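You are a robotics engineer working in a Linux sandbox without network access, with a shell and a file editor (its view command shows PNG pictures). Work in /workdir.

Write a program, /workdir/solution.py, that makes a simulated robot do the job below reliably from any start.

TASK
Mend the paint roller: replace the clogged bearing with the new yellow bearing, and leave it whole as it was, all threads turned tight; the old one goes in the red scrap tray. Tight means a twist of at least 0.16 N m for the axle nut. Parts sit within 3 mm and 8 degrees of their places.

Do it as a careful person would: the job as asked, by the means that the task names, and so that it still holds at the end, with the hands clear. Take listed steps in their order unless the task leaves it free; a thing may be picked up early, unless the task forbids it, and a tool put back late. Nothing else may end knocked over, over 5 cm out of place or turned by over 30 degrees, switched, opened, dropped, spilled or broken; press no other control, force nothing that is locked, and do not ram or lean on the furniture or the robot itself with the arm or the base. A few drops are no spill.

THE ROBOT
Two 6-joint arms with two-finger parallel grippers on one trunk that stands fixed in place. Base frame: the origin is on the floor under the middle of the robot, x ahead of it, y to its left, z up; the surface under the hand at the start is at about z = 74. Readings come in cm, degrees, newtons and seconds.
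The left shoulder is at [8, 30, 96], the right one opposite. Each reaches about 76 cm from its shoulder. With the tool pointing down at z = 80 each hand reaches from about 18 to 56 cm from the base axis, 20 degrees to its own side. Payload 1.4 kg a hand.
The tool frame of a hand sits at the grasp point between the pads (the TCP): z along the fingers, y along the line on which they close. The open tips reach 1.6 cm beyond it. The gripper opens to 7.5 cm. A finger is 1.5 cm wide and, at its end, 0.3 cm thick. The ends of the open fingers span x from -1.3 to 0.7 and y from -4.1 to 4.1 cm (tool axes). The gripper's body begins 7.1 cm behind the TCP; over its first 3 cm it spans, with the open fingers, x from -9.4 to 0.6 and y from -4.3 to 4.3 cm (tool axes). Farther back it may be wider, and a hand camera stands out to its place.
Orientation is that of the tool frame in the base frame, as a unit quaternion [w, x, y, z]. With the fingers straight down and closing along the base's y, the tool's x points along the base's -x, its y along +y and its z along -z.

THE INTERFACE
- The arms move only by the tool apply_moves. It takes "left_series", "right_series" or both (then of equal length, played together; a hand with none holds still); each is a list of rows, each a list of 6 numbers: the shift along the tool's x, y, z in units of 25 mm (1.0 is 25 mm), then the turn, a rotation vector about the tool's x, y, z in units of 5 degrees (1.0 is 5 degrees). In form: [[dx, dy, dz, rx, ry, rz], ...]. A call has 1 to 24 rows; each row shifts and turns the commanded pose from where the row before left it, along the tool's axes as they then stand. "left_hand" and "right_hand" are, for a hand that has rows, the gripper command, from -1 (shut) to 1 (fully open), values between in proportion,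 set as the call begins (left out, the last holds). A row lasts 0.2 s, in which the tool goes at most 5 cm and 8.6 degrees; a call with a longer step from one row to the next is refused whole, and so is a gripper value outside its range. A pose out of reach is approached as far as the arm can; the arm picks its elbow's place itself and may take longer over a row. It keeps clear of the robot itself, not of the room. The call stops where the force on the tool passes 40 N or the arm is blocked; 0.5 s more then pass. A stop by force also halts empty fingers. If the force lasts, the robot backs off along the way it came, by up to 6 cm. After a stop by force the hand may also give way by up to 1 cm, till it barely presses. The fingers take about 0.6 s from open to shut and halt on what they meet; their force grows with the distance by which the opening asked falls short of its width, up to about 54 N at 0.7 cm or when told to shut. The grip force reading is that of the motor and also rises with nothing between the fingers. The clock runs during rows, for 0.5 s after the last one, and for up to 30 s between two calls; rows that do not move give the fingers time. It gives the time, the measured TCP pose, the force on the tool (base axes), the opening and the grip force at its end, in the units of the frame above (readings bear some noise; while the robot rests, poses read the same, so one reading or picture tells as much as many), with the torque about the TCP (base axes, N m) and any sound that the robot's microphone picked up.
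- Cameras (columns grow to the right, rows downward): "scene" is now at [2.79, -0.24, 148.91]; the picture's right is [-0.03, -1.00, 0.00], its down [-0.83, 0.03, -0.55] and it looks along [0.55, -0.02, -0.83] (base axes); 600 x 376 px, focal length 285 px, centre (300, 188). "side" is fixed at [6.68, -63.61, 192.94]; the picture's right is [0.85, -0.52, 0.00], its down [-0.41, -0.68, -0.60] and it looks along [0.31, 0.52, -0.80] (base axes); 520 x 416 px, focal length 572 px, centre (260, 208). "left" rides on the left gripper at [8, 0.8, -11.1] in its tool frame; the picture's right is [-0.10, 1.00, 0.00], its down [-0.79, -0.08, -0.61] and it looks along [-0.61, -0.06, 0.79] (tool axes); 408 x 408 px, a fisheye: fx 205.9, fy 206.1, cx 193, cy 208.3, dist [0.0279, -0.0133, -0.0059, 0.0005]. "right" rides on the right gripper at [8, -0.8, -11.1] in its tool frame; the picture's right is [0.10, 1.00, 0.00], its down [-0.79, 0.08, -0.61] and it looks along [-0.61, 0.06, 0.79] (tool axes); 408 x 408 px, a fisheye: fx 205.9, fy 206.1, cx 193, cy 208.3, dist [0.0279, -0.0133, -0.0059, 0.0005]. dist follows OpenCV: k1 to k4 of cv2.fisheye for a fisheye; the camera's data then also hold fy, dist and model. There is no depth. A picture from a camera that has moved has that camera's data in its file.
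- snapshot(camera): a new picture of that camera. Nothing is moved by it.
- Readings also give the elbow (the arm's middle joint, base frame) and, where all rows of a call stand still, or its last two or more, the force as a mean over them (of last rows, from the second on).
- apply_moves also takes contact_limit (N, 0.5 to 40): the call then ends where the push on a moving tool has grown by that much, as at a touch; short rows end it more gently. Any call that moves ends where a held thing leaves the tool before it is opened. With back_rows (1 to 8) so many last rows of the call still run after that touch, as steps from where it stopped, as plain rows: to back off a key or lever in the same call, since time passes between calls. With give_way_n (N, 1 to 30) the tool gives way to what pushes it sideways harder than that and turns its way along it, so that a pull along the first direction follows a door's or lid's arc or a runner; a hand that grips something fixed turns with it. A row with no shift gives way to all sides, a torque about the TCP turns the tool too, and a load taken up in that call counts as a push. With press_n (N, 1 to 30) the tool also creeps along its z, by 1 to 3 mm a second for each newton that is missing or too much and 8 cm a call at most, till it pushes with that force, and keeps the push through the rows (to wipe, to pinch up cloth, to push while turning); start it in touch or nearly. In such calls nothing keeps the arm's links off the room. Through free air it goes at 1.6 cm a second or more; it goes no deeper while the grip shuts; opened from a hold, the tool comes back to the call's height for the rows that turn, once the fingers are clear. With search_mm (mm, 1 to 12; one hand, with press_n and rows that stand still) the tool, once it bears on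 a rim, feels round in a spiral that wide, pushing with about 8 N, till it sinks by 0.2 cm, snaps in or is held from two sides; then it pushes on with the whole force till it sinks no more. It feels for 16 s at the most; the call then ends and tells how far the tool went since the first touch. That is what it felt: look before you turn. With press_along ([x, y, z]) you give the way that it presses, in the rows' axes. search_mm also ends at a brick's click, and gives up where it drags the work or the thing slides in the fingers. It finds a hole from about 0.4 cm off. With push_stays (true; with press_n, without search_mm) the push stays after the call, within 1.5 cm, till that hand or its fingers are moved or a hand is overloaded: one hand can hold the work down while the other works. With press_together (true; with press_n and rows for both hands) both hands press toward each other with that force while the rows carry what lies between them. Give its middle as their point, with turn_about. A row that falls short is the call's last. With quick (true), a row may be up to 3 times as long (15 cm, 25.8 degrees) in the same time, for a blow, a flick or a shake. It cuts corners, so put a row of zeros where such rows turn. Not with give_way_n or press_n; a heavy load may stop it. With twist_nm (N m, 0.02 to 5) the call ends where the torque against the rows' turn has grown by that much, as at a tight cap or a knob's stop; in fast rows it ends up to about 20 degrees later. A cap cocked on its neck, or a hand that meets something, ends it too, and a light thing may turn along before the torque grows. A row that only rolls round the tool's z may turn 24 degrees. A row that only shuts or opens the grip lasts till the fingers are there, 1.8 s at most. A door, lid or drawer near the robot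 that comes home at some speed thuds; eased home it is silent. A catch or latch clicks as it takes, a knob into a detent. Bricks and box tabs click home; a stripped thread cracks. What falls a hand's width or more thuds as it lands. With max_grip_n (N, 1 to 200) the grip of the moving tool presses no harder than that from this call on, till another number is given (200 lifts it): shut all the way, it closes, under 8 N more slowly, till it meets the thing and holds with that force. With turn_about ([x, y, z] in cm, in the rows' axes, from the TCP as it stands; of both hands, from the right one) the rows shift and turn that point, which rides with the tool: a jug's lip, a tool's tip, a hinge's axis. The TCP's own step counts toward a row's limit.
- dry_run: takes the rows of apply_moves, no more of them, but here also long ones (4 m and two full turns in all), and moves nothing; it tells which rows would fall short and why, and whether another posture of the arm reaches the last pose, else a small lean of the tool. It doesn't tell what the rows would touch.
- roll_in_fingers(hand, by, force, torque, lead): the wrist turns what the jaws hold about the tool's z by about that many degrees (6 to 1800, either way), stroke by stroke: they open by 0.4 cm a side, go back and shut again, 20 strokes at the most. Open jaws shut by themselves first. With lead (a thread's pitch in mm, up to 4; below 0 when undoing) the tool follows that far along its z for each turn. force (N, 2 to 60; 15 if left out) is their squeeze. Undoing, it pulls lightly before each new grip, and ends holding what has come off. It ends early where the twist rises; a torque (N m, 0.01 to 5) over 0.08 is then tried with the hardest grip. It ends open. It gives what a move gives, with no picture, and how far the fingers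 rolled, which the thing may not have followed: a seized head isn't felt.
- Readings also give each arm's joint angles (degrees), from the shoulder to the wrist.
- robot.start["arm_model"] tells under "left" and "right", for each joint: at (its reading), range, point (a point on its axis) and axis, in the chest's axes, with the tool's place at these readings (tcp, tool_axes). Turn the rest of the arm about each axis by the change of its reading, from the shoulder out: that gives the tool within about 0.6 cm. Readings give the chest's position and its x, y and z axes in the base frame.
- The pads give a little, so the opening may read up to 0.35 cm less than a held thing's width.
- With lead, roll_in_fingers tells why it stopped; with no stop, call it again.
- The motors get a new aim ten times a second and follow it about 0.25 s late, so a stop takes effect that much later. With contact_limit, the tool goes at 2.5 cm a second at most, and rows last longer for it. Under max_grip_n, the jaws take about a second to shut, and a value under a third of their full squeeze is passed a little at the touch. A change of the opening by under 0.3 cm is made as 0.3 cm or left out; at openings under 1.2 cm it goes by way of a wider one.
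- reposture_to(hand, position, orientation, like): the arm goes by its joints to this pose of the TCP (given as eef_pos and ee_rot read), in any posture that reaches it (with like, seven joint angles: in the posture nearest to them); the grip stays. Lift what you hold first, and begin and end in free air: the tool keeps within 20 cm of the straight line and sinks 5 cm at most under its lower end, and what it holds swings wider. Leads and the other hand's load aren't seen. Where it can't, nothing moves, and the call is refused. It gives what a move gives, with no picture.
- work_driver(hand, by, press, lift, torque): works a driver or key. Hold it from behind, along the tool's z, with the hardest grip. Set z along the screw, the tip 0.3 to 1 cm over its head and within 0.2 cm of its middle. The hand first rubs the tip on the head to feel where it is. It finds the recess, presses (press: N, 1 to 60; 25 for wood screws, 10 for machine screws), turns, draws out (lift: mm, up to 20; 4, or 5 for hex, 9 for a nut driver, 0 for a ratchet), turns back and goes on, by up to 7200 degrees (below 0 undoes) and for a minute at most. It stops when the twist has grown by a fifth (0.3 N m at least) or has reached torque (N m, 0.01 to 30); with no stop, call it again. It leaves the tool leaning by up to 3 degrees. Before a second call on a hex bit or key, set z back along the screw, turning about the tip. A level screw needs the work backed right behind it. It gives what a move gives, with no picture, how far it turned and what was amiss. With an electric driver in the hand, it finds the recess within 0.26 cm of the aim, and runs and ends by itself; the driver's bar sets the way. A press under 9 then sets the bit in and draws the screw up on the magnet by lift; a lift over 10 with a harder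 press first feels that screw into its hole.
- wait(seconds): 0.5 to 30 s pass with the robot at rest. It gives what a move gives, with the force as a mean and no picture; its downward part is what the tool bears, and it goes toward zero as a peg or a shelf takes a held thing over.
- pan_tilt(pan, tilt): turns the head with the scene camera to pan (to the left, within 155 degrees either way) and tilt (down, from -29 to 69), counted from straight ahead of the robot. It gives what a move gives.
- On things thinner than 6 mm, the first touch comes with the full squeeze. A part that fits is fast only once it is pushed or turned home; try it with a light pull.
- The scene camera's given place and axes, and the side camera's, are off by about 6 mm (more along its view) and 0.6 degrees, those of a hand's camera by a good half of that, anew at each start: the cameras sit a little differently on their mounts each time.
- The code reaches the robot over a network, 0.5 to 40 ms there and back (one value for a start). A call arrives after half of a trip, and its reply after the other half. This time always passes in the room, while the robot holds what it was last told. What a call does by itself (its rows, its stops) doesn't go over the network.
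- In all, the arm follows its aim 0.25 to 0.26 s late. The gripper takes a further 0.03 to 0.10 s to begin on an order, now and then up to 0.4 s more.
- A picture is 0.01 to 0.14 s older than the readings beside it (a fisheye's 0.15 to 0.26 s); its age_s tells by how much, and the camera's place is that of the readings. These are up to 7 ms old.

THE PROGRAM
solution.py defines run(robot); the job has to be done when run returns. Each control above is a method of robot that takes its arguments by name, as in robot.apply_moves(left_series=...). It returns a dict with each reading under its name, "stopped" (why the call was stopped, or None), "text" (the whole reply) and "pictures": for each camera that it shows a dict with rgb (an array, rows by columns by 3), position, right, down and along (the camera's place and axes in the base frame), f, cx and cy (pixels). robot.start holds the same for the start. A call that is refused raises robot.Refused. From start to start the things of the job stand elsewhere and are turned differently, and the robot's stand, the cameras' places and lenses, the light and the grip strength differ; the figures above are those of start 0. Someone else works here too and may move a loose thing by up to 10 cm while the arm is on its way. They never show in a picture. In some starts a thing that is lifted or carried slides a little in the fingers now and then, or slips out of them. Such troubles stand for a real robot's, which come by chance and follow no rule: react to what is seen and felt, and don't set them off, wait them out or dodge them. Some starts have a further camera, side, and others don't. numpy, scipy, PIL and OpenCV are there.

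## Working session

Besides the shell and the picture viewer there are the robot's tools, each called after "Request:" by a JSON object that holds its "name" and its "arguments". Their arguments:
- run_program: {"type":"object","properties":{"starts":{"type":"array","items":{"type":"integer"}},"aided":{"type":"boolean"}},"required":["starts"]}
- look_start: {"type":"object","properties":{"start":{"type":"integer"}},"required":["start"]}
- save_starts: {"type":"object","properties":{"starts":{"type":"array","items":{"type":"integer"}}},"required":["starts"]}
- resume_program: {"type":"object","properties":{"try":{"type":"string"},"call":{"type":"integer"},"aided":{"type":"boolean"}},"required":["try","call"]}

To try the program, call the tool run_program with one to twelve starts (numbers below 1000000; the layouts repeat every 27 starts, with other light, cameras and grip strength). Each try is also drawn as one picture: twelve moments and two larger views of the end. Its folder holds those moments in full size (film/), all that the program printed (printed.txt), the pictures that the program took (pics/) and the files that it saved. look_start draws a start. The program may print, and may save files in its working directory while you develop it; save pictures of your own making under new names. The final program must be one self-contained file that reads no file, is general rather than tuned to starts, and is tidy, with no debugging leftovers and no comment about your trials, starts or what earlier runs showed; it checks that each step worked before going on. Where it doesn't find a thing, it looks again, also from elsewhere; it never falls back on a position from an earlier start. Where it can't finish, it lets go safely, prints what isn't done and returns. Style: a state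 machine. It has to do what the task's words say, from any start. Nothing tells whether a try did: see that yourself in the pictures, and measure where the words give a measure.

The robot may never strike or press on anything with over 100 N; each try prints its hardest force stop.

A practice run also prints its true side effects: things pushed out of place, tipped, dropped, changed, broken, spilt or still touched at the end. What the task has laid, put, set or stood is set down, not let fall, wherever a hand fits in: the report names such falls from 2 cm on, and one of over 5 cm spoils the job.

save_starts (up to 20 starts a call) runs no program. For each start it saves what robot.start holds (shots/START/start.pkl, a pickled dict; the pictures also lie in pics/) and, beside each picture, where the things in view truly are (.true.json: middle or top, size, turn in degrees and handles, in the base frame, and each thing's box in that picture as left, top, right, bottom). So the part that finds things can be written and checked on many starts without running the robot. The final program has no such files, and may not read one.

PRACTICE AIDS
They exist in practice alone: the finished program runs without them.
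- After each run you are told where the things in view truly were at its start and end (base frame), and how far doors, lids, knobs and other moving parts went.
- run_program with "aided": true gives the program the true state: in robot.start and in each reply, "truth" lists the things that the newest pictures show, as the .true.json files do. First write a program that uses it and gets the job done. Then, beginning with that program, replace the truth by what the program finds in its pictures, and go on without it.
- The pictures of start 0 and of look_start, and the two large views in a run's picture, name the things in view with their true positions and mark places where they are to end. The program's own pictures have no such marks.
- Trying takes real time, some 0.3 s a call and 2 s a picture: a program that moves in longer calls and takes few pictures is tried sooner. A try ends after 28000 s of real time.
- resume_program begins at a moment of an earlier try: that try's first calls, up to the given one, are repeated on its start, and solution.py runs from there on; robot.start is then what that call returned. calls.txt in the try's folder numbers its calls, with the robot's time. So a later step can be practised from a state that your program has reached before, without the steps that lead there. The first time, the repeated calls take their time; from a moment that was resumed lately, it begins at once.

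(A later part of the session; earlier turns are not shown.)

```bash
cd /workdir; cat src/c_parts.py src/d_arm.py
```

```text
# ---------------------------------------------------------------- the roller's parts

AXLE_TOP, HUB_TOP = 15.25, 4.7
ABOVE_AXLE = AXLE_TOP + 1.5
TRAY, TRAY_HEIGHT, TRAY_FLOOR = (-5.0, 5.0, -5.0, 5.0), 2.2, 0.4
SEARCHED = (-20.0, 26.0, -69.0, 17.0)      # the board and the table round it
PAD = np.array([0.05, 0.0, 1.15])      # where the pads pinch a part, in the tool frame
CORE = np.array([0.0, 0.17, 0.0])      # where the core lies in the sleeve while their walls are pinched together


def soft(x):
    return np.clip(0.5 + x, 0, 1)


def tints(view):
    """Each pixel's greenness, blueness and brightness: logarithms, counted from those of the board's wood."""
    if view.tints is None:
        r, g, b = np.moveaxis(np.log(blur(view.rgb, 0.7) + 10), 2, 0)
        tint = np.stack([g - r, b - (r + g) / 2, (r + g + b) / 3], -1)
        x, y = np.meshgrid(np.arange(-7, 25), np.arange(-44, -5))
        spots = np.c_[x.ravel(), y.ravel(), np.zeros(x.size)]
        wood = view.look_up(tint, view.project(spots[view.sees(spots, [])]))
        view.tints = tint - (np.median(wood, axis=0) if len(wood) > 20 else (-0.24, -0.5, 4.75))
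    return np.moveaxis(view.tints, 2, 0)


def golden(green, blue, light):
    return np.maximum(soft((-0.22 - blue) / 0.25), soft((light - 0.35) / 0.2) * soft((0.15 - blue) / 0.1)) * soft((green + 0.25) / 0.15)


def red(green, blue, light):
    return soft((-0.4 - green) / 0.2)


def black(green, blue, light):
    return soft((blue - 0.2) / 0.2) * soft((-0.3 - light) / 0.5)


def cream(green, blue, light):
    return soft((blue - 0.13) / 0.12) * soft((light + 0.35) / 0.4) * soft((0.46 - blue) / 0.14)


def grey(green, blue, light):
    return soft((blue - 0.13) / 0.12) * soft((light + 0.55) / 0.4)


class Part:
    """A stack of cylinders (radius, from, to) about a bore; its pose is that of the middle of its underside.

    seat: its height on the axle; pinch: the pads' height on it; width: the opening that is read on it;
    lean: the hand's lean there; wall: for a tube that is pinched by its wall, how far that is from its middle.
    """

    def __init__(self, name, pieces, bore, colour, seat, pinch, width, lean, wall=0.0):
        self.name, self.pieces, self.bore, self.colour = name, pieces, bore, colour
        self.seat, self.pinch, self.width, self.lean, self.wall = seat, pinch, width, lean, wall
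        self.radius, self.height = max(p[0] for p in pieces), max(p[2] for p in pieces)
        self.opening = width + (1.0 if wall else 2.1)
        self.slack = 0.12 if wall else 0.06            # how closely it has to be aimed
        self.pose = None

    def solids(self, pose=None):
        return [Cylinder(pose or self.pose, *piece) for piece in self.pieces]

    def grip(self, lean=None):
        """Its pose in the tool frame when it is taken as planned."""
        lean = self.lean if lean is None else lean
        ahead = 0.012 * (lean - self.lean) if self.wall else 0.0       # keeps a slanting finger's middle in the bore
        return Pose((ahead, self.wall, self.pinch) - tool_axes(0, lean) @ PAD, tool_axes(0, lean)).inv

    def edges(self, eye):
        """Its silhouette and the rim of its bore in its own frame: points, tangents and outward directions."""
        edges = []
        for radius, low, high in self.pieces:
            ring = circle(int(20 + 14 * radius))
            for z, up in ((low, -UP), (high, UP)):
                edges.append(np.hstack([radius * ring + z * UP, np.cross(UP, ring), ring + up]))
            if np.hypot(*eye[:2]) > radius:
                for side in (-1, 1):
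                    angle = np.arctan2(eye[1], eye[0]) + side * np.arccos(radius / np.hypot(*eye[:2]))
                    out = np.array([np.cos(angle), np.sin(angle), 0])
                    line = line_points(radius * out + low * UP, radius * out + high * UP, int((high - low) / 0.3) + 1)
                    edges.append(np.hstack([line, np.tile(np.r_[UP, out], (len(line), 1))]))
        edges = np.vstack(edges)
        for solid in self.solids(Pose()):
            edges = edges[~solid.hides(edges[:, :3], eye, 9.0)]
        if not -0.5 < eye[2] < self.height + 0.5:
            ring = circle(int(10 + 14 * self.bore))
            rim = self.bore * ring + (self.height if eye[2] > 0 else 0) * UP
            edges = np.vstack([edges, np.hstack([rim, np.cross(UP, ring), -ring])])
        return edges[:, :3], edges[:, 3:6], edges[:, 6:]

    def fit(self, view, guess, spread, solids=(), pivot=0.0):
        """Its pose in a picture, the share of its outline that agrees, and how well its colour does.

        The guess has that spread along its own axes, and about its x and y at the height `pivot`.
        """
        def pose_at(step):
            return guess @ Pose(step[:3] + pivot * UP, turn([step[3], step[4], 0])) @ Pose(-pivot * UP)

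        def outline(step):
            pose = pose_at(step)
            points, tangents, outward = self.edges(pose.inv(view.pose.p))
            seen = view.sees(pose(points), solids)
            normals = view.normals(points, tangents, outward, pose.inv @ view.pose)[seen]
            return lambda s: view.project(pose_at(s)(points[seen])) + s[5] * normals, normals

        likeness = self.colour(*tints(view))
        colours = blur(view.rgb, 0.6)
        step, _, agreement = fit_outline(view, outline, np.diag(np.r_[spread, 0.25] ** 2), likeness, colours, 7, 3.0,
                                         ((3, 1.2), (2, 0.6), (2, 0.4), (2, 0.4)))
        pixels_at, normals = outline(step)
        colour = view.look_up(likeness, pixels_at(step) - 2.5 * normals).mean() if len(normals) else 0.0
        return pose_at(step), agreement, colour

    def likely_places(self, view, solids):
        """Where a picture shows the part's colour in a patch of its size."""
        likeness, grid = self.colour(*tints(view)), level_grid(SEARCHED, 0.5)
        maps = [level_map(view, likeness, grid + z * UP, solids) for z in np.linspace(0.5, self.height - 1, 4)]
        around = disc(self.radius + 2.5, 0.5) & ~disc(self.radius + 1.0, 0.5)
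        level = np.mean(maps, axis=0)
        return peaks(mean_over(level, disc(self.radius, 0.5)) - mean_over(level, around), grid, 4, 0.25)


def disc(radius, spacing):
    return np.linalg.norm(level_grid((-7, 7, -7, 7), spacing), axis=-1) <= radius


def peaks(score, grid, count, least):
    """The places of a map's highest peaks."""
    top = (score >= cv2.dilate(score, np.ones((9, 9), np.uint8))) & (score > least)
    return grid[top][np.argsort(-score[top])[:count]]


def level_map(view, image, grid, solids):
    """An image's values at the points of a grid; zero where they are hidden."""
    seen = view.sees(grid.reshape(-1, 3), solids).reshape(grid.shape[:2])
    return view.look_up(image, view.project(grid)) * seen


def find_tray(view, solids):
    """The scrap tray's pose in a picture, or None."""
    redness, grid = red(*tints(view)), level_grid(SEARCHED, 0.5, TRAY_HEIGHT / 2)
    score = mean_over(level_map(view, redness, grid, solids), disc(TRAY[1], 0.5))
    for place in peaks(score, grid, 2, 0.5):
        def pose_at(step):
            return upright(*place[:2] + step[:2], 0, step[2])

        def outline(step):
            pose = pose_at(step)
            points, outward = slab_edges(TRAY, (0, TRAY_HEIGHT), 0.5, pose.inv(view.pose.p))
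            seen = view.sees(pose(points), solids)
            normals = view.normals(points, np.cross(outward, UP), outward, pose.inv @ view.pose)[seen]
            return lambda s: view.project(pose_at(s)(points[seen])) + (s[3] - 0.7) * normals, normals

        step, _, agreement = fit_outline(view, outline, np.diag([1.0, 1.0, 400.0, 0.25]), redness, blur(view.rgb, 0.6), 7, 3.0)
        if agreement > 0.45:
            return pose_at(step)


def circle(count):
    angles = np.arange(count) * 2 * np.pi / count
    return np.c_[np.cos(angles), np.sin(angles), np.zeros(count)]


def roller_parts():
    """The sleeve counts as one part with the core inside it: the fingers pinch both their walls."""
    bearing = ((2.3, 0, 0.5), (1.25, 0.5, 1.7))
    return (Part("clogged bearing", bearing, 0.45, grey, 3.0, 1.2, 2.4, -12),
            Part("new bearing", bearing, 0.45, golden, 3.0, 1.2, 2.4, -12),
            Part("sleeve", ((2.8, 0.3, 9.6), (2.5, 0, 9.9)), 1.92, cream, 3.5, 9.55, 1.3, 20, wall=2.1),
            Part("end bearing", ((1.25, 0, 0.6), (2.31, 0.6, 1.1)), 0.44, black, 12.9, 1.07, 4.42, 10),
            Part("nut", ((0.75, 0, 0.5), (1.31, 0.5, 1.5)), 0.4, golden, 14.0, 0.92, 2.55, 10))


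def frame_solids(plate):
    """The roller's frame: axle, wire, handle and base plate."""
    along = plate @ Pose(HANDLE_HEIGHT * UP, turn([0, 90, 0]))
    return [Cylinder(plate, 0.38, 0, AXLE_TOP), Cylinder(plate @ Pose((5.5, 0, 0)), 0.6, 0, 9.8), Cylinder(along, 1.8, 7, 20)]


def tray_walls(tray):
    return [Box(tray @ upright(0, 0, 0, heading), (TRAY[1] - 0.3, TRAY[2], 0), (TRAY[1], TRAY[3], TRAY_HEIGHT))
            for heading in (0, 90, 180, 270)]


# ---------------------------------------------------------------- an arm

SHELF = (-7.2, -42.5, 85.0), (16.2, 42.5, 89.5)        # what the arms stand on, in the base frame


class Trouble(Exception):
    """A step did not work; the state machine decides how to go on."""


class Stopped(Trouble):
    """The robot ended a move early."""


def fewest_steps(J, error, scatter=0.1):
    """The joint steps that best undo an error, given that each joint that moves adds its scatter."""
    best, least = np.zeros(6), np.inf
    for choice in range(1, 64):
        used = (choice >> np.arange(6)) & 1
        A = J * used
        step = np.linalg.solve(A.T @ A + np.eye(6), A.T @ error)
        cost = ((error - A @ step) ** 2).sum() + (A ** 2).sum(0) @ (scatter + 0.2 * abs(step)) ** 2
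        if cost < least:
            best, least = step, cost
    return best


class Link:
    """The robot, with its newest readings."""

    def __init__(self, robot):
        self.robot, self.reply = robot, robot.start

    def call(self, name, **arguments):
        try:
            reply = getattr(self.robot, name)(**arguments)
        except self.robot.Refused as refusal:
            raise Trouble(f"{name} was refused: {refusal}")
        if "left_eef_pos" in reply:
            self.reply = reply
        return reply

    def view(self, camera):
        return View(self.call("snapshot", camera=camera)["pictures"][camera])


class Arm:
    """Moves a hand to true poses in the work frame.

    A Kalman filter, fed by the hand camera's views of the board, learns how the readings differ from the truth.
    Its state: joint offsets, the joints' momentary play, the board's pose, the camera's mount, a momentary shift,
    and the place of the roller's base plate, which can creep on the board.
    """
    OFFSETS, PLAY, BOARD, MOUNT, SHIFT, PLATE = (slice(*s) for s in ((0, 6), (6, 12), (12, 18), (18, 24), (24, 27), (27, 30)))
    SPREAD = np.array([1.0, 1.2, 1.5, 2.5, 3.0, 2.0] + [0.2, 0.12, 0.15, 0.25, 0.25, 0.3]
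                      + [0.9, 0.9, 0.5, 0.2, 0.2, 0.7] + [0.04] * 3 + [0.25] * 3 + [0.05] * 3 + [0.03, 0.03, 0.1])
    PASSING = np.r_[6:12, 24:27]
    FRICTION = np.array([0.25, 0.85, 0.7, 0.6, 0.5, 0.5])      # about the degrees by which a joint trails its command
    STIFFNESS = np.array([1.4, 1.4, 1.4, 0.17, 0.17, 0.17])    # about the N m that it exerts for each degree more

    def __init__(self, link, side):
        self.link, self.side = link, side
        self.kinematics = Kinematics(link.robot.start, side)
        self.home = self.command = self.aim = self.read_joints()
        self.sent = self.kinematics.pose(self.command)
        self.trail = np.array([-self.FRICTION, self.FRICTION])
        self.given_mounts = [self.read_pose().inv @ View(link.robot.start["pictures"][side]).pose]
        self.mount = self.given_mounts[0]
        self.board, self.opening = Pose(), 7.5
        self.forget()

    # -- readings

    def reading(self, name):
        return self.link.reply[f"{self.side}_{name}"]

    def read_pose(self):
        w, x, y, z = self.reading("ee_rot")
        return Pose(self.reading("eef_pos"), Rotation.from_quat([x, y, z, w]).as_matrix())

    def read_joints(self):
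        """The joint angles, sharpened by the tool's place, which is read more finely."""
        q = np.array(self.reading("joint angles"))[REAL_JOINTS]
        pose, points, axes = self.kinematics.chain(q)
        J = np.vstack([np.radians(np.cross(axes, pose.p - points)).T * 8, axes.T])
        error = pose.step_to(self.read_pose()) * [8, 8, 8, 1, 1, 1]
        return q + np.linalg.solve(J.T @ J + np.eye(6), J.T @ error)

    @property
    def width(self):
        return self.reading("width")

    @property
    def shoulder(self):
        return self.board.inv(self.kinematics.points[0])

    def body(self, board):
        """Solids, in the axes of `board`, round this arm's links and round the shelf that it stands on."""
        tool, joints, _ = self.kinematics.chain(self.read_joints())
        ends = board.inv(np.vstack([joints[0] - 3 * UP, joints[1:4], tool((-3, 0, -12)), tool((-1, 0, 1.6))]))
        solids = [Box(board.inv, *SHELF)]
        for a, b, radius in zip(ends, ends[1:], (5, 4, 4, 5, 7)):
            axes = turn(unit(np.cross(UP, b - a)) * angle_between(UP, b - a))
            solids.append(Cylinder(Pose(a, axes), radius, -2, np.linalg.norm(b - a) + 2))
        return solids

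    # -- from readings to the truth and back

    def camera_at(self, q, state):
        flange = self.kinematics.pose(q + state[self.OFFSETS] + state[self.PLAY])
        tool = (self.board.nudged(state[self.BOARD]).inv @ flange).shifted(state[self.SHIFT])
        return tool @ self.mount.nudged(state[self.MOUNT])

    def tool_at(self, q):
        return self.camera_at(q, self.state) @ self.true_mount.inv

    @property
    def true_mount(self):
        return self.mount.nudged(self.state[self.MOUNT])

    @property
    def pose(self):
        return self.tool_at(self.read_joints())

    @property
    def plate(self):
        x, y, heading = self.state[self.PLATE]
        return upright(x, y, 0, heading)

    def joints_for(self, pose, seed=None):
        """The joint readings at which the tool truly has that pose, and the margin there (negative: out of reach).

        A wrist that would have to bend down a little too far lets the tool lean outward instead.
        """
        error = self.state[self.OFFSETS] + self.state[self.PLAY]
        goal = self.board.nudged(self.state[self.BOARD]) @ pose.shifted(-self.state[self.SHIFT])
        q, reached = self.kinematics.solve(goal, (self.aim if seed is None else seed) + error)
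        for _ in range(3):
            excess = q[3] - error[3] + 2.6 - self.kinematics.limits[3, 1]
            if not reached or not 0.1 < excess < 9:
                break
            goal = goal.nudged(np.r_[0, 0, 0, -0.37 * excess * self.kinematics.chain(q)[2][3]])
            q, reached = self.kinematics.solve(goal, q)
        return q - error, self.kinematics.margin(q - error) if reached else -90.0

    # -- looking

    def forget(self):
        self.state, self.covariance = np.zeros(30), np.diag(self.SPREAD ** 2)
        self.seen_from = self.command

    def calibrate_mount(self):
        mount, share = fit_mount(self.link.view(self.side), self.given_mounts[0], self.width)
        if share > 0.6:
            self.mount = mount
        return share > 0.6

    def take_view(self, solids):
        """Takes a picture, corrects the filter by it, and returns it with the camera's pose in the work frame."""
        self.link.call("wait", seconds=0.5)
        view = self.link.view(self.side)
        self.given_mounts.append(self.read_pose().inv @ view.pose)
        first = self.given_mounts[0]
        given = first.nudged(np.median([first.step_to(m) for m in self.given_mounts[:25]], axis=0))
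        q = self.kinematics.solve(view.pose @ given.inv, self.read_joints())[0]
        self.age(q)
        guess, plate = self.camera_at(q, self.state), self.state[self.PLATE]

        def seen(state):
            return np.r_[guess.step_to(self.camera_at(q, state)), state[self.PLATE] - plate]

        H = derivative(lambda d: seen(self.state + d), 30)
        spread = H @ self.covariance @ H.T
        view.free = hand_mask(view, self.true_mount, self.width)
        step, information, view.agreement = fit_camera(view, guess, plate, spread, solids)
        if view.agreement > 0.5:
            gain = self.covariance @ H.T @ np.linalg.inv(spread)
            after = np.linalg.inv(np.linalg.inv(spread) + information)
            self.covariance = self.covariance - gain @ (spread - after) @ gain.T
            for _ in range(2):
                self.state = self.state + gain @ (step - seen(self.state))
        view.pose = self.camera_at(q, self.state)
        view.tool = view.pose @ self.true_mount.inv
        return view

    def age(self, q):
        """Forgets the play the more, the farther the arm has gone since the last picture."""
        keep, noise = np.ones(30), np.zeros(30)
        keep[self.PASSING] = 0.9 * np.exp(-np.abs(q - self.seen_from).max() / 20)
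        noise[self.PLATE] = 1.0
        self.seen_from = q
        self.state = self.state * keep
        self.covariance = self.covariance * np.outer(keep, keep) + np.diag((1 - keep ** 2 + noise ** 2) * self.SPREAD ** 2)

    # -- moving

    def play(self, commands, rest=0, **options):
        """Sends joint-space commands as rows, then `rest` rows that stand still.

        The robot takes rows to 0.1 mm and 0.01 degrees, so they are rounded here, where the rounding can be made up for.
        """
        commands = list(commands)
        commands += [commands[-1] if commands else self.command] * rest
        commands = self.in_rows(commands)
        for first in range(0, len(commands), 24):
            rows, sent = [], self.sent
            for q in commands[first:first + 24]:
                step = sent.inv @ self.kinematics.pose(q)
                shift, rotation = step.p.round(2), turn_of(step.R).round(2)
                rows.append([*(shift / 2.5).tolist(), *(rotation / 5).tolist()])
                sent = sent @ Pose(shift, turn(rotation))
            reply = self.link.call("apply_moves", **{f"{self.side}_series": rows}, **options)
            self.command, self.sent = q, sent
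            if reply["stopped"]:
                self.command = self.aim = self.read_joints()
                self.sent = self.kinematics.pose(self.command)
                raise Stopped(f"the {self.side} arm was stopped: {reply['stopped']}")

    def in_rows(self, commands):
        """The commands, with those split that ask more than a row can do."""
        rows, last = [], self.command
        for q in commands:
            step = self.kinematics.pose(last).step_to(self.kinematics.pose(q))
            count = int(max(np.linalg.norm(step[:3]) / 4.8, np.linalg.norm(step[3:]) / 8.45)) + 1
            rows += list(np.linspace(last, q, count + 1)[1:])
            last = q
        return rows

    def trail_range(self, share):
        """That share of the range within which the joints trail their commands."""
        middle, half = self.trail.mean(0), (self.trail[1] - self.trail[0]) / 2
        return middle - share * half, middle + share * half

    def learn_trail(self, last_way):
        """Notes how far the joints that have just gone some way through free air trail their commands."""
        moved = np.array([last_way < -1.0, last_way > 1.0])
        self.trail += 0.25 * moved * (self.command - self.read_joints() - self.trail)
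        self.trail[1] = np.maximum(self.trail[1], self.trail[0] + 0.5 * self.FRICTION)

    def follow(self, path, rest=1, **options):
        """Goes through joint readings, one a row, leading each joint by most of its friction."""
        lead, commands = self.command - self.aim, []
        for q in path:
            lead = np.clip(lead + 3 * (q - self.aim), *self.trail_range(0.85))
            commands.append(q + lead)
            self.aim = q
        self.play(commands, rest, **options)

    def move(self, *poses, speed=2.0, rest=1, **options):
        """Goes through true poses along straight lines, by `speed` cm a row at the most."""
        here, path = self.tool_at(self.aim), [self.aim]
        for pose in poses:
            way = here.step_to(pose)
            count = int(max(np.linalg.norm(way[:3]) / speed, np.linalg.norm(way[3:]) / min(8.0, 3 * speed))) + 1
            for k in range(1, count + 1):
                q, margin = self.joints_for(here.nudged(way * k / count), path[-1])
                if margin < 0:
                    raise Trouble(f"a pose is out of the {self.side} arm's reach")
                path.append(q)
            here = pose
        self.follow(path[1:], rest, **options)

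    def settle(self, pose, within=0.05, height=0.1, tip=Pose(), tries=12):
        """Brings the tool, or a `tip` that rides on it, to a pose by the readings; returns the error that is left.

        The joints stick and slip, so they are nudged by short pulses from the middle of their friction's range.
        """
        scale = 1 / np.array([within, within, height] + [0.7 + 4 * within] * 3)
        middle, half = self.trail.mean(0), (self.trail[1] - self.trail[0]) / 2
        pose, boost = self.tool_at(self.joints_for(pose @ tip.inv)[0]) @ tip, np.ones(6)
        for _ in range(tries):
            q = self.read_joints()
            here = self.tool_at(q) @ tip
            error = here.step_to(pose) * scale
            if max(np.hypot(*error[:2]), abs(error[2]), np.linalg.norm(error[3:])) < 1:
                break
            step = fewest_steps(derivative(lambda d: here.step_to(self.tool_at(q + d) @ tip) * scale, 6), error)
            far = abs(step) > 0.5
            pulse = np.sign(step) * half * boost + np.where(far, 1.0, 2.3) * step
            rows = [far * pulse] * (2 * far.any()) + [pulse, far * step]
            self.play([q + middle + row for row in rows])
            stuck = (self.read_joints() - q) * np.sign(step) < 0.3 * abs(step)
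            boost = np.where(stuck, np.minimum(boost + 0.25, 2.0), 1.0)
        self.aim = self.read_joints()
        return (self.pose @ tip).step_to(pose)

    def set_opening(self, width, **options):
        self.opening = width
        self.play([], 3, **{f"{self.side}_hand": float(np.clip(width / 3.75 - 1, -1, 1))}, **options)
```

```bash
cd /workdir; cat src/e_hand.py
```

```text
# ---------------------------------------------------------------- a hand at the bench

LIGHT_GRIP, HARD_GRIP = 20, 50


def hand_balls(width):
    """Centres in the tool frame, and radii, of balls that cover the gripper, the wrist and the camera."""
    balls = []
    for z in np.arange(1.4, -6.3, -0.95):
        back, thick = min(0.0, 1.03 * z - 1.4), 0.3 * (2.2 - z)
        for x in np.linspace(0.7 - thick / 2, back + thick / 2, int(2 + (0.7 - back) / (thick + 0.5))):
            balls += [(x, side * (width + thick) / 2, z, thick / 2 + 0.15) for side in (-1, 1)]
    balls += [(x, y, -8.6, 1.7) for x in np.linspace(-8, -0.9, 4) for y in np.linspace(-3, 3, 5)]
    balls += [(-4.4, 0, z, 3.6) for z in (-12, -15, -18, -21, -24)] + [(-8.4, 0, -16.6, 4)]
    balls += [(x, 0, -13.2, 1.5) for x in (1, 3, 5)] + [(8.4, 0, -12.2, 3.0)]
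    balls = np.array(balls)
    return balls[:, :3], balls[:, 3]


class Bench:
    """What stands where; `stack` lists the parts on the axle from below."""

    def __init__(self):
        self.parts = self.clogged, self.new, self.sleeve, self.end_bearing, self.nut = roller_parts()
        self.stack = [self.clogged, self.sleeve, self.end_bearing, self.nut]
        self.mended = [self.new, self.sleeve, self.end_bearing, self.nut]
        for part in self.stack:
            part.pose = upright(0, 0, part.seat)
        self.tray, self.in_tray = None, False


class Hand(Arm):
    """An arm that knows the bench: it keeps clear of things, and takes and sets down parts."""
    ROW_WEIGHTS = np.array([1.0, 1.0, 0.7, 0.45, 0.4, 0.4])     # bounds on the tool's way, in cm for a joint's degree

    def __init__(self, link, side, bench):
        super().__init__(link, side)
        self.bench, self.held, self.grip = bench, None, None
        self.calibrated, self.resting = False, None

    def solids(self, *but):
        """What stands on the bench, the axle first, and the arm's own foot."""
        solids = frame_solids(self.plate) + self.body(self.board)[:2]
        for part in self.bench.parts:
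            if part.pose and part not in but:
                solids += part.solids()
        if self.bench.tray and self.bench.tray not in but:
            solids += tray_walls(self.bench.tray)
        return solids

    def floor(self, points, margin=0.0):
        """The height of the table, the board or the base plate under points, or within a margin of them."""
        on_board, on_plate = inset(BOARD, points) > -margin, inset(PLATE, self.plate.inv(points)) > -margin
        return np.where(on_plate, PLATE_TOP, np.where(on_board, 0.0, TABLE_TOP))

    # -- planning

    def distance(self, points):
        """The level distance from the shoulder to points."""
        return np.linalg.norm((points - self.shoulder)[..., :2], axis=-1)

    def from_axle(self, pose):
        return np.linalg.norm((pose.p - self.plate.p)[:2])

    def outward(self, point):
        """The heading from the shoulder to a point."""
        x, y, _ = point - self.shoulder
        return np.degrees(np.arctan2(y, x))

    def reach(self, pose):
        """As joints_for, whatever the arm's posture is now."""
        outward = self.outward(pose.p)
        swing, roll = wrapped(outward - self.outward(self.tool_at(self.home).p)), wrapped(heading_of(pose) - outward)
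        first, last = np.sign(self.kinematics.axes[[0, 5], 2])
        return self.joints_for(pose, np.array([self.home[0] + first * swing, 35, 80, 45, 90, last * roll]))

    def clearance(self, poses, width, solids, load=None):
        """The least room that the hand, and the part in it, have at each of the poses."""
        centres, radii = hand_balls(width)
        if load is not None:
            disc = np.vstack([circle(14) * (load.radius - 0.5), circle(6) * (load.radius - 0.5) / 2, np.zeros(3)])
            rims = np.vstack([disc + z * UP for z in np.linspace(0.5, load.height - 0.5, int(load.height) + 1)])
            centres, radii = np.vstack([centres, self.grip(rims)]), np.r_[radii, np.full(len(rims), 0.6)]
        points = np.vstack([pose(centres) for pose in poses])
        limits = [BOARD[1] - points[:, 0], 4 * (points[:, 2] - self.floor(points, 0.5))]
        room = np.min([solid.distance(points) for solid in solids] + limits, axis=0)
        return (room.reshape(len(poses), -1) - radii).min(1)

    def best_lean(self, part, leans):
        """The first lean, of those given, with which the hand gets well at a part, and its score."""
        scores = [min(self.plan_grasp(part, lean)[1], 0.85) for lean in leans]
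        return leans[np.argmax(scores)], max(scores)

    def span(self, grip):
        """How far from its shoulder the hand gets well at a part on the board with that grip."""
        near, far, way = 30.0, 64.0, unit(-self.shoulder[:2])
        while far - near > 0.5:
            middle = (near + far) / 2
            place = np.r_[self.shoulder[:2] + middle * way, 2.5]
            fine = any(self.reach(upright(*place, self.outward(place) + roll) @ grip.inv)[1] > 8 for roll in (0, 105, -105))
            near, far = (middle, far) if fine else (near, middle)
        return near

    def best_heading(self, place, grip, rise, width, solids):
        """The heading at which a part with that grip is best reached at a place and above it, and a score (usable from 0)."""
        best = (None, -9.0)
        for roll in range(-110, 111, 10):
            heading = self.outward(place) + roll
            tool = upright(*place, heading) @ grip.inv
            margin = self.reach(tool.shifted(rise * UP))[1]
            if margin > 2:
                margin = min(margin, self.reach(tool)[1])
                room = self.clearance([tool.shifted(z * UP) for z in np.linspace(0, rise, 4)], width, solids).min()
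                score = min((margin - 2) / 13, (room - 0.5) / 2, 1.0) * (1 - abs(roll) / 1000)
                if score > best[1]:
                    best = (heading, score)
        return best

    def raised(self, pose, z):
        """The joint readings for a pose raised to a height, drawn in or out and leant as far as the reach asks, or None."""
        heading = turn([0, 0, self.outward(pose.p)])
        for k in (*range(12), -2, -4, -6):
            q, margin = self.reach(pose.nudged(np.r_[heading @ (-k, 0, z - pose.p[2]), heading @ (0, -2 * k, 0)]))
            if margin > 2:
                return q

    def travel(self, goal):
        """Goes to a pose through free air, as low as is safe."""
        here, (end, margin) = self.tool_at(self.aim), self.reach(goal)
        if margin < 0:
            raise Trouble(f"a pose is out of the {self.side} arm's reach")
        solids, best, way = self.solids(self.held), -0.8, None
        up, down = [self.aim], [end]
        for z in range(0, 37, 3):
            up += [self.raised(here, z)] if z > here.p[2] + 0.5 else []
            down += [self.raised(goal, z)] if z > goal.p[2] + 0.5 else []
            if up[-1] is None or down[-1] is None:
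                break
            path = up[:1]
            for q in up[1:] + down[::-1]:
                path += list(np.linspace(path[-1], q, int(abs(q - path[-1]) @ self.ROW_WEIGHTS / 3) + 2)[1:])
            fine = np.vstack([np.linspace(a, b, 2, endpoint=False) for a, b in zip(path, path[1:])] + [end])
            room = self.clearance([self.tool_at(q) for q in fine], self.width, solids, self.held)
            gone = np.r_[0, np.cumsum(abs(np.diff(fine, axis=0)) @ self.ROW_WEIGHTS)]
            needed = np.minimum(np.minimum(room[0] + gone / 12, room[-1] + (gone[-1] - gone) / 12) - 0.25, 2.0)
            spare = np.maximum(room - needed, np.minimum(room - 1.4, -0.1)).min()
            if spare > best + 0.1:
                best, way = spare, path
            if best > 0:
                break
        if way is None:
            raise Trouble(f"the {self.side} hand finds no free way")
        self.follow(way[1:])
        self.learn_trail(way[-1] - way[max(-3, -len(way))])

    def stand_by(self):
        """Lifts the hand from where it starts, and swings it out to its own side."""
        if self.resting is not None:
            return self.park()
        self.move(self.pose.shifted([-2, 0, 9]))
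        way = self.kinematics.points[0, 1] * self.kinematics.axes[0, 2]
        out = np.sign(self.kinematics.points[0, 1]) * self.outward(self.pose.p)
        self.resting = self.aim + np.eye(6)[0] * np.sign(way) * max(35 - out, 0)
        self.follow(np.linspace(self.aim, self.resting, 9)[1:])

    def park(self):
        if abs(self.aim - self.resting).max() > 1:
            self.travel(self.tool_at(self.resting))

    def overlook(self, point, roll=0.0, lean=15.0):
        """Takes a picture from above a point, or from as near to that as the arm gets."""
        outward = turn([0, 0, self.outward(point)])
        beyond = max(self.distance(point) - 38, 0)
        place = np.r_[point[:2], AXLE_TOP + 6] - outward @ (beyond + 2, 0, 0)
        self.travel(Pose(place, outward @ turn([0, -lean, 0]) @ tool_axes(roll)))
        return self.look()

    def calibrate(self, point):
        """Learns from views of the board how the hand and its camera truly lie."""
        for _ in range(3):
            self.forget()
            self.set_opening(7.5)
            views = [self.overlook(point)]
            if self.calibrate_mount():
                self.forget()
                views += [self.overlook(point, roll) for roll in (0, 50, -50, 0)]
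                self.calibrated = min(view.agreement for view in views[-2:]) > 0.55
                if self.calibrated:
                    return
            point = point - 6 * unit(point - (9, -26, 0))
        raise Trouble(f"the {self.side} hand's camera does not make out the board")

    # -- seeing parts

    def look(self):
        if self.held:
            self.held.pose = self.pose @ self.grip
        return self.take_view(self.solids())

    def measure(self, part, view, spread=0.3):
        """Finds a standing part near where it was, or near the axle if it is on it; returns the agreement, or 0."""
        guess = part.pose
        if part in self.bench.stack:
            guess, spread = upright(*self.plate.p[:2], guess.p[2]), 0.13
        pose, agreement, colour = part.fit(view, guess, (spread, spread, 0.04, 0.3, 0.3), self.solids(part))
        found = agreement > 0.45 and colour > 0.35
        part.pose = upright(*pose.p[:2], guess.p[2]) if found else guess
        return agreement * found

    def spot(self, part, view):
        """Looks for a lost part all over a picture; returns the best pose, if there is one."""
        solids, best, found = self.solids(part), 0.6, None
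        for place in part.likely_places(view, solids):
            guess = upright(*place[:2], self.floor(place))
            pose, agreement, colour = part.fit(view, guess, (0.5, 0.5, 0.04, 0.3, 0.3), solids)
            if min(agreement, colour) > best:
                best, found = min(agreement, colour), upright(*pose.p[:2], guess.p[2])
        return found

    def held_pose(self):
        """Looks where the held part is, and how it lies in the fingers, in which it may have slid."""
        view, part = self.look(), self.held
        if not self.grips(part):
            raise Trouble(f"the {part.name} has slipped out of the fingers")
        guess, solids, sway = view.tool @ self.grip, self.solids(part), 1.0 if part.wall else 0.3
        pose, agreement, colour = part.fit(view, guess, (0.1, 0.04, 0.05, sway, 0.7), solids, part.pinch)
        if agreement < 0.65 or np.linalg.norm(pose.p - guess.p) > 0.15:
            slid = part.fit(view, guess, (0.3, 0.05, 0.3, 2 * sway, 4.0), solids, part.pinch)
            if slid[1] > agreement + 0.12:
                pose, agreement, colour = slid
        if agreement > 0.45 and colour > 0.35:
            self.grip = view.tool.inv @ pose
        part.pose = view.tool @ self.grip
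        return part.pose

    # -- taking and setting down

    def rise_for(self, part):
        """How far the hand has to rise from its grasp till the fingertips are above the part, and above the axle."""
        top = AXLE_TOP - part.pose.p[2] if part in self.bench.stack else part.height
        return max(top, part.height) - part.pinch + 2.0

    def plan_axle(self, part, grip):
        """As best_heading, for the way between a part's seat and above the axle."""
        beside = self.solids(part, *self.bench.stack)[1:]
        return self.best_heading(np.r_[self.plate.p[:2], part.seat], grip, ABOVE_AXLE - part.seat, part.opening, beside)

    def plan_grasp(self, part, lean=None):
        if part in self.bench.stack:
            return self.plan_axle(part, part.grip(lean))
        return self.best_heading(part.pose.p, part.grip(lean), self.rise_for(part), part.opening, self.solids(part))

    def plan_release(self, part, place, grip):
        return self.best_heading(place, grip, 2.5, part.opening, self.solids(part))

    def hover_over(self, part, lean=None):
        """Brings the open fingers above a part, wherever it has got to; returns the heading."""
        for _ in range(5):
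            heading, score = self.plan_grasp(part, lean)
            if score < 0:
                raise Trouble(f"the {self.side} hand cannot get at the {part.name}")
            expected = part.pose.p
            self.set_opening(part.opening)
            self.travel(upright(*expected + self.rise_for(part) * UP, heading) @ part.grip(lean).inv)
            if not self.measure(part, self.look()) and part not in self.bench.stack:
                break
            if np.linalg.norm(part.pose.p - expected) < 1.0:
                return heading
        raise Trouble(f"the {part.name} is not where it was")

    def approach(self, part, lean=None, higher=0.0):
        """Brings the open fingers round a part; tells whether they got down that far."""
        def grasp(above=0.0):
            return upright(*part.pose.p + (higher + above) * UP, heading) @ part.grip(lean).inv

        heading, ready = self.hover_over(part, lean), 1.6 if part.wall else 0.7
        self.move(grasp(self.rise_for(part)), speed=0.4, rest=0)
        self.move(grasp(ready), speed=0.8)
        if not self.measure(part, self.look(), 0.15) and part not in self.bench.stack:
            raise Trouble(f"the {part.name} is not between the fingers")
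        if part.wall:
            self.settle(grasp(ready), 0.08, 0.3)
        self.move(grasp(0.1), speed=0.2)
        return self.settle(grasp(), 0.12, 0.08, tries=8)[2] > (-0.22 if part.wall else -0.3)

    def grips(self, part):
        return self.opening == 0 and abs(self.width - part.width) < 0.4

    def shut(self, force):
        """Shuts the fingers; a part that shifts between them may stop that early."""
        with suppress(Stopped):
            self.set_opening(0, max_grip_n=force)
        self.play([], 1, **{f"{self.side}_hand": -1.0})

    def hold(self, part):
        """Notes how a standing part lies in the fingers that have shut on it."""
        view, sway = self.look(), 2.0 if part.wall else 0.3
        part.pose = upright(*part.pose.p, heading_of(view.tool))
        pose = part.fit(view, part.pose, (0.13, 0.13, 0.04, sway, sway), self.solids(part), part.height / 2)[0]
        self.held, self.grip = part, view.tool.inv @ pose

    def take(self, part, lean=None, higher=0.0):
        """Grasps a part; where the fingers meet something wider or narrower, they try higher or lower."""
        for _ in range(4):
            if self.approach(part, lean, higher):
                self.shut(LIGHT_GRIP)
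                if not self.grips(part):
                    higher += 0.2 * np.sign(self.width - part.width)
                else:
                    self.hold(part)
                    ahead, _, above = (self.grip.inv @ part.grip(lean))((0, 0, part.pinch)) - (part.pinch + higher) * UP
                    if abs(ahead) < 0.5 and -0.4 < above < (0.22 if part.wall else 0.4):
                        return
            self.let_go(part, part.pose)
        raise Trouble(f"the fingers get no good hold of the {part.name}")

    def carry(self, pose, speed=0.6):
        self.move(pose @ self.grip.inv, speed=speed)

    def align(self, pose, within=0.06, looks=4):
        """Brings the held part to a pose by sight."""
        for _ in range(looks):
            self.settle(pose, 0.8 * within, 0.1 + within / 2, self.grip, 6 if self.held.wall else 12)
            error = self.held_pose().step_to(pose)
            if np.hypot(*error[:2]) < within and abs(error[2]) < 0.15 + within and np.hypot(*error[3:5]) < 1.0 + 4 * within:
                break

    def tap(self, pose, depth):
        """Lowers the held part from just above a pose to below it; returns the height that it gets to.

        Only the shoulder moves, so that the other joints keep the aim by their friction.
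        """
        q = self.joints_for(pose @ self.grip.inv)[0]
        down = np.eye(6)[1] / (pose.p[2] - (self.tool_at(q + np.eye(6)[1]) @ self.grip).p[2])
        above = self.tool_at(q - 0.3 * down) @ self.grip
        self.carry(above.shifted(0.1 * UP), 0.3)
        self.align(above, self.held.slack, 3)
        q = self.read_joints()
        way = (self.pose @ self.grip).p[2] - pose.p[2] + depth
        self.follow([q + d * down for d in np.linspace(0, way, 7)[1:]])
        felt = (self.pose @ self.grip).p[2]
        return max(felt, self.held_pose().p[2])

    def press(self, pose):
        """Presses the held part straight down toward a pose, harder and harder, and eases off again."""
        def height():
            return (self.pose @ self.grip).p[2] - pose.p[2]

        def straight():
            return self.joints_for(pose.shifted(height() * UP) @ self.grip.inv)[0]

        self.shut(HARD_GRIP)
        correction = np.zeros(6)
        for force in range(7, 35, 3):
            q = straight()
            lever = np.degrees(derivative(lambda d: self.tool_at(q + d)(PAD)[2], 6)) / 100
            self.play(np.linspace(self.command, q + self.trail.mean(0) + correction - force * lever / self.STIFFNESS, 4)[1:], 1)
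            correction += 0.5 * (straight() - self.read_joints())
            if height() < -0.25:
                break
        self.aim = straight()
        self.play(np.linspace(self.command, self.aim + self.trail.mean(0), 6)[1:], 1)

    def let_go(self, part, place):
        """Opens where the part stands, and rises clear of it."""
        tool = self.pose
        part.pose, self.held = upright(*place.p), None
        self.set_opening(part.opening)
        self.move(tool.shifted(self.rise_for(part) * UP), speed=0.8)

    def pick_up(self, part, lean=None):
        self.take(part, lean)
        self.carry(upright(*part.pose.p + 2.5 * UP, heading_of(self.pose)))
        self.held_pose()

    def bring_over(self, place):
        """Carries the held part to just above a place; returns its pose on that place."""
        heading, score = self.plan_release(self.held, place, self.grip)
        if score < 0:
            raise Trouble(f"the {self.side} hand cannot set the {self.held.name} down there")
        self.travel(upright(*place + 2.5 * UP, heading) @ self.grip.inv)
        return upright(*place, heading)

    def set_down(self, place, within=0.4):
        """Stands the held part on a place."""
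        part, goal = self.held, self.bring_over(place)
        self.held_pose()
        self.carry(goal.shifted(0.7 * UP))
        self.settle(goal.shifted(0.6 * UP), within, 0.3, self.grip)
        self.carry(goal.shifted(-0.25 * UP), 0.25)
        self.let_go(part, upright(*self.held_pose().p[:2], place[2]))
        if not self.measure(part, self.look()):
            raise Trouble(f"the {part.name} does not stand where it was set down")

    def lower_and_open(self):
        """The last resort: lowers a held part where it is, till it touches something, and lets go."""
        if self.held:
            pose = self.pose @ self.grip
            with suppress(Stopped):
                self.move(self.pose.shifted((self.floor(pose.p) - pose.p[2]) * UP), speed=0.4, contact_limit=6)
            self.let_go(self.held, self.pose @ self.grip)
```

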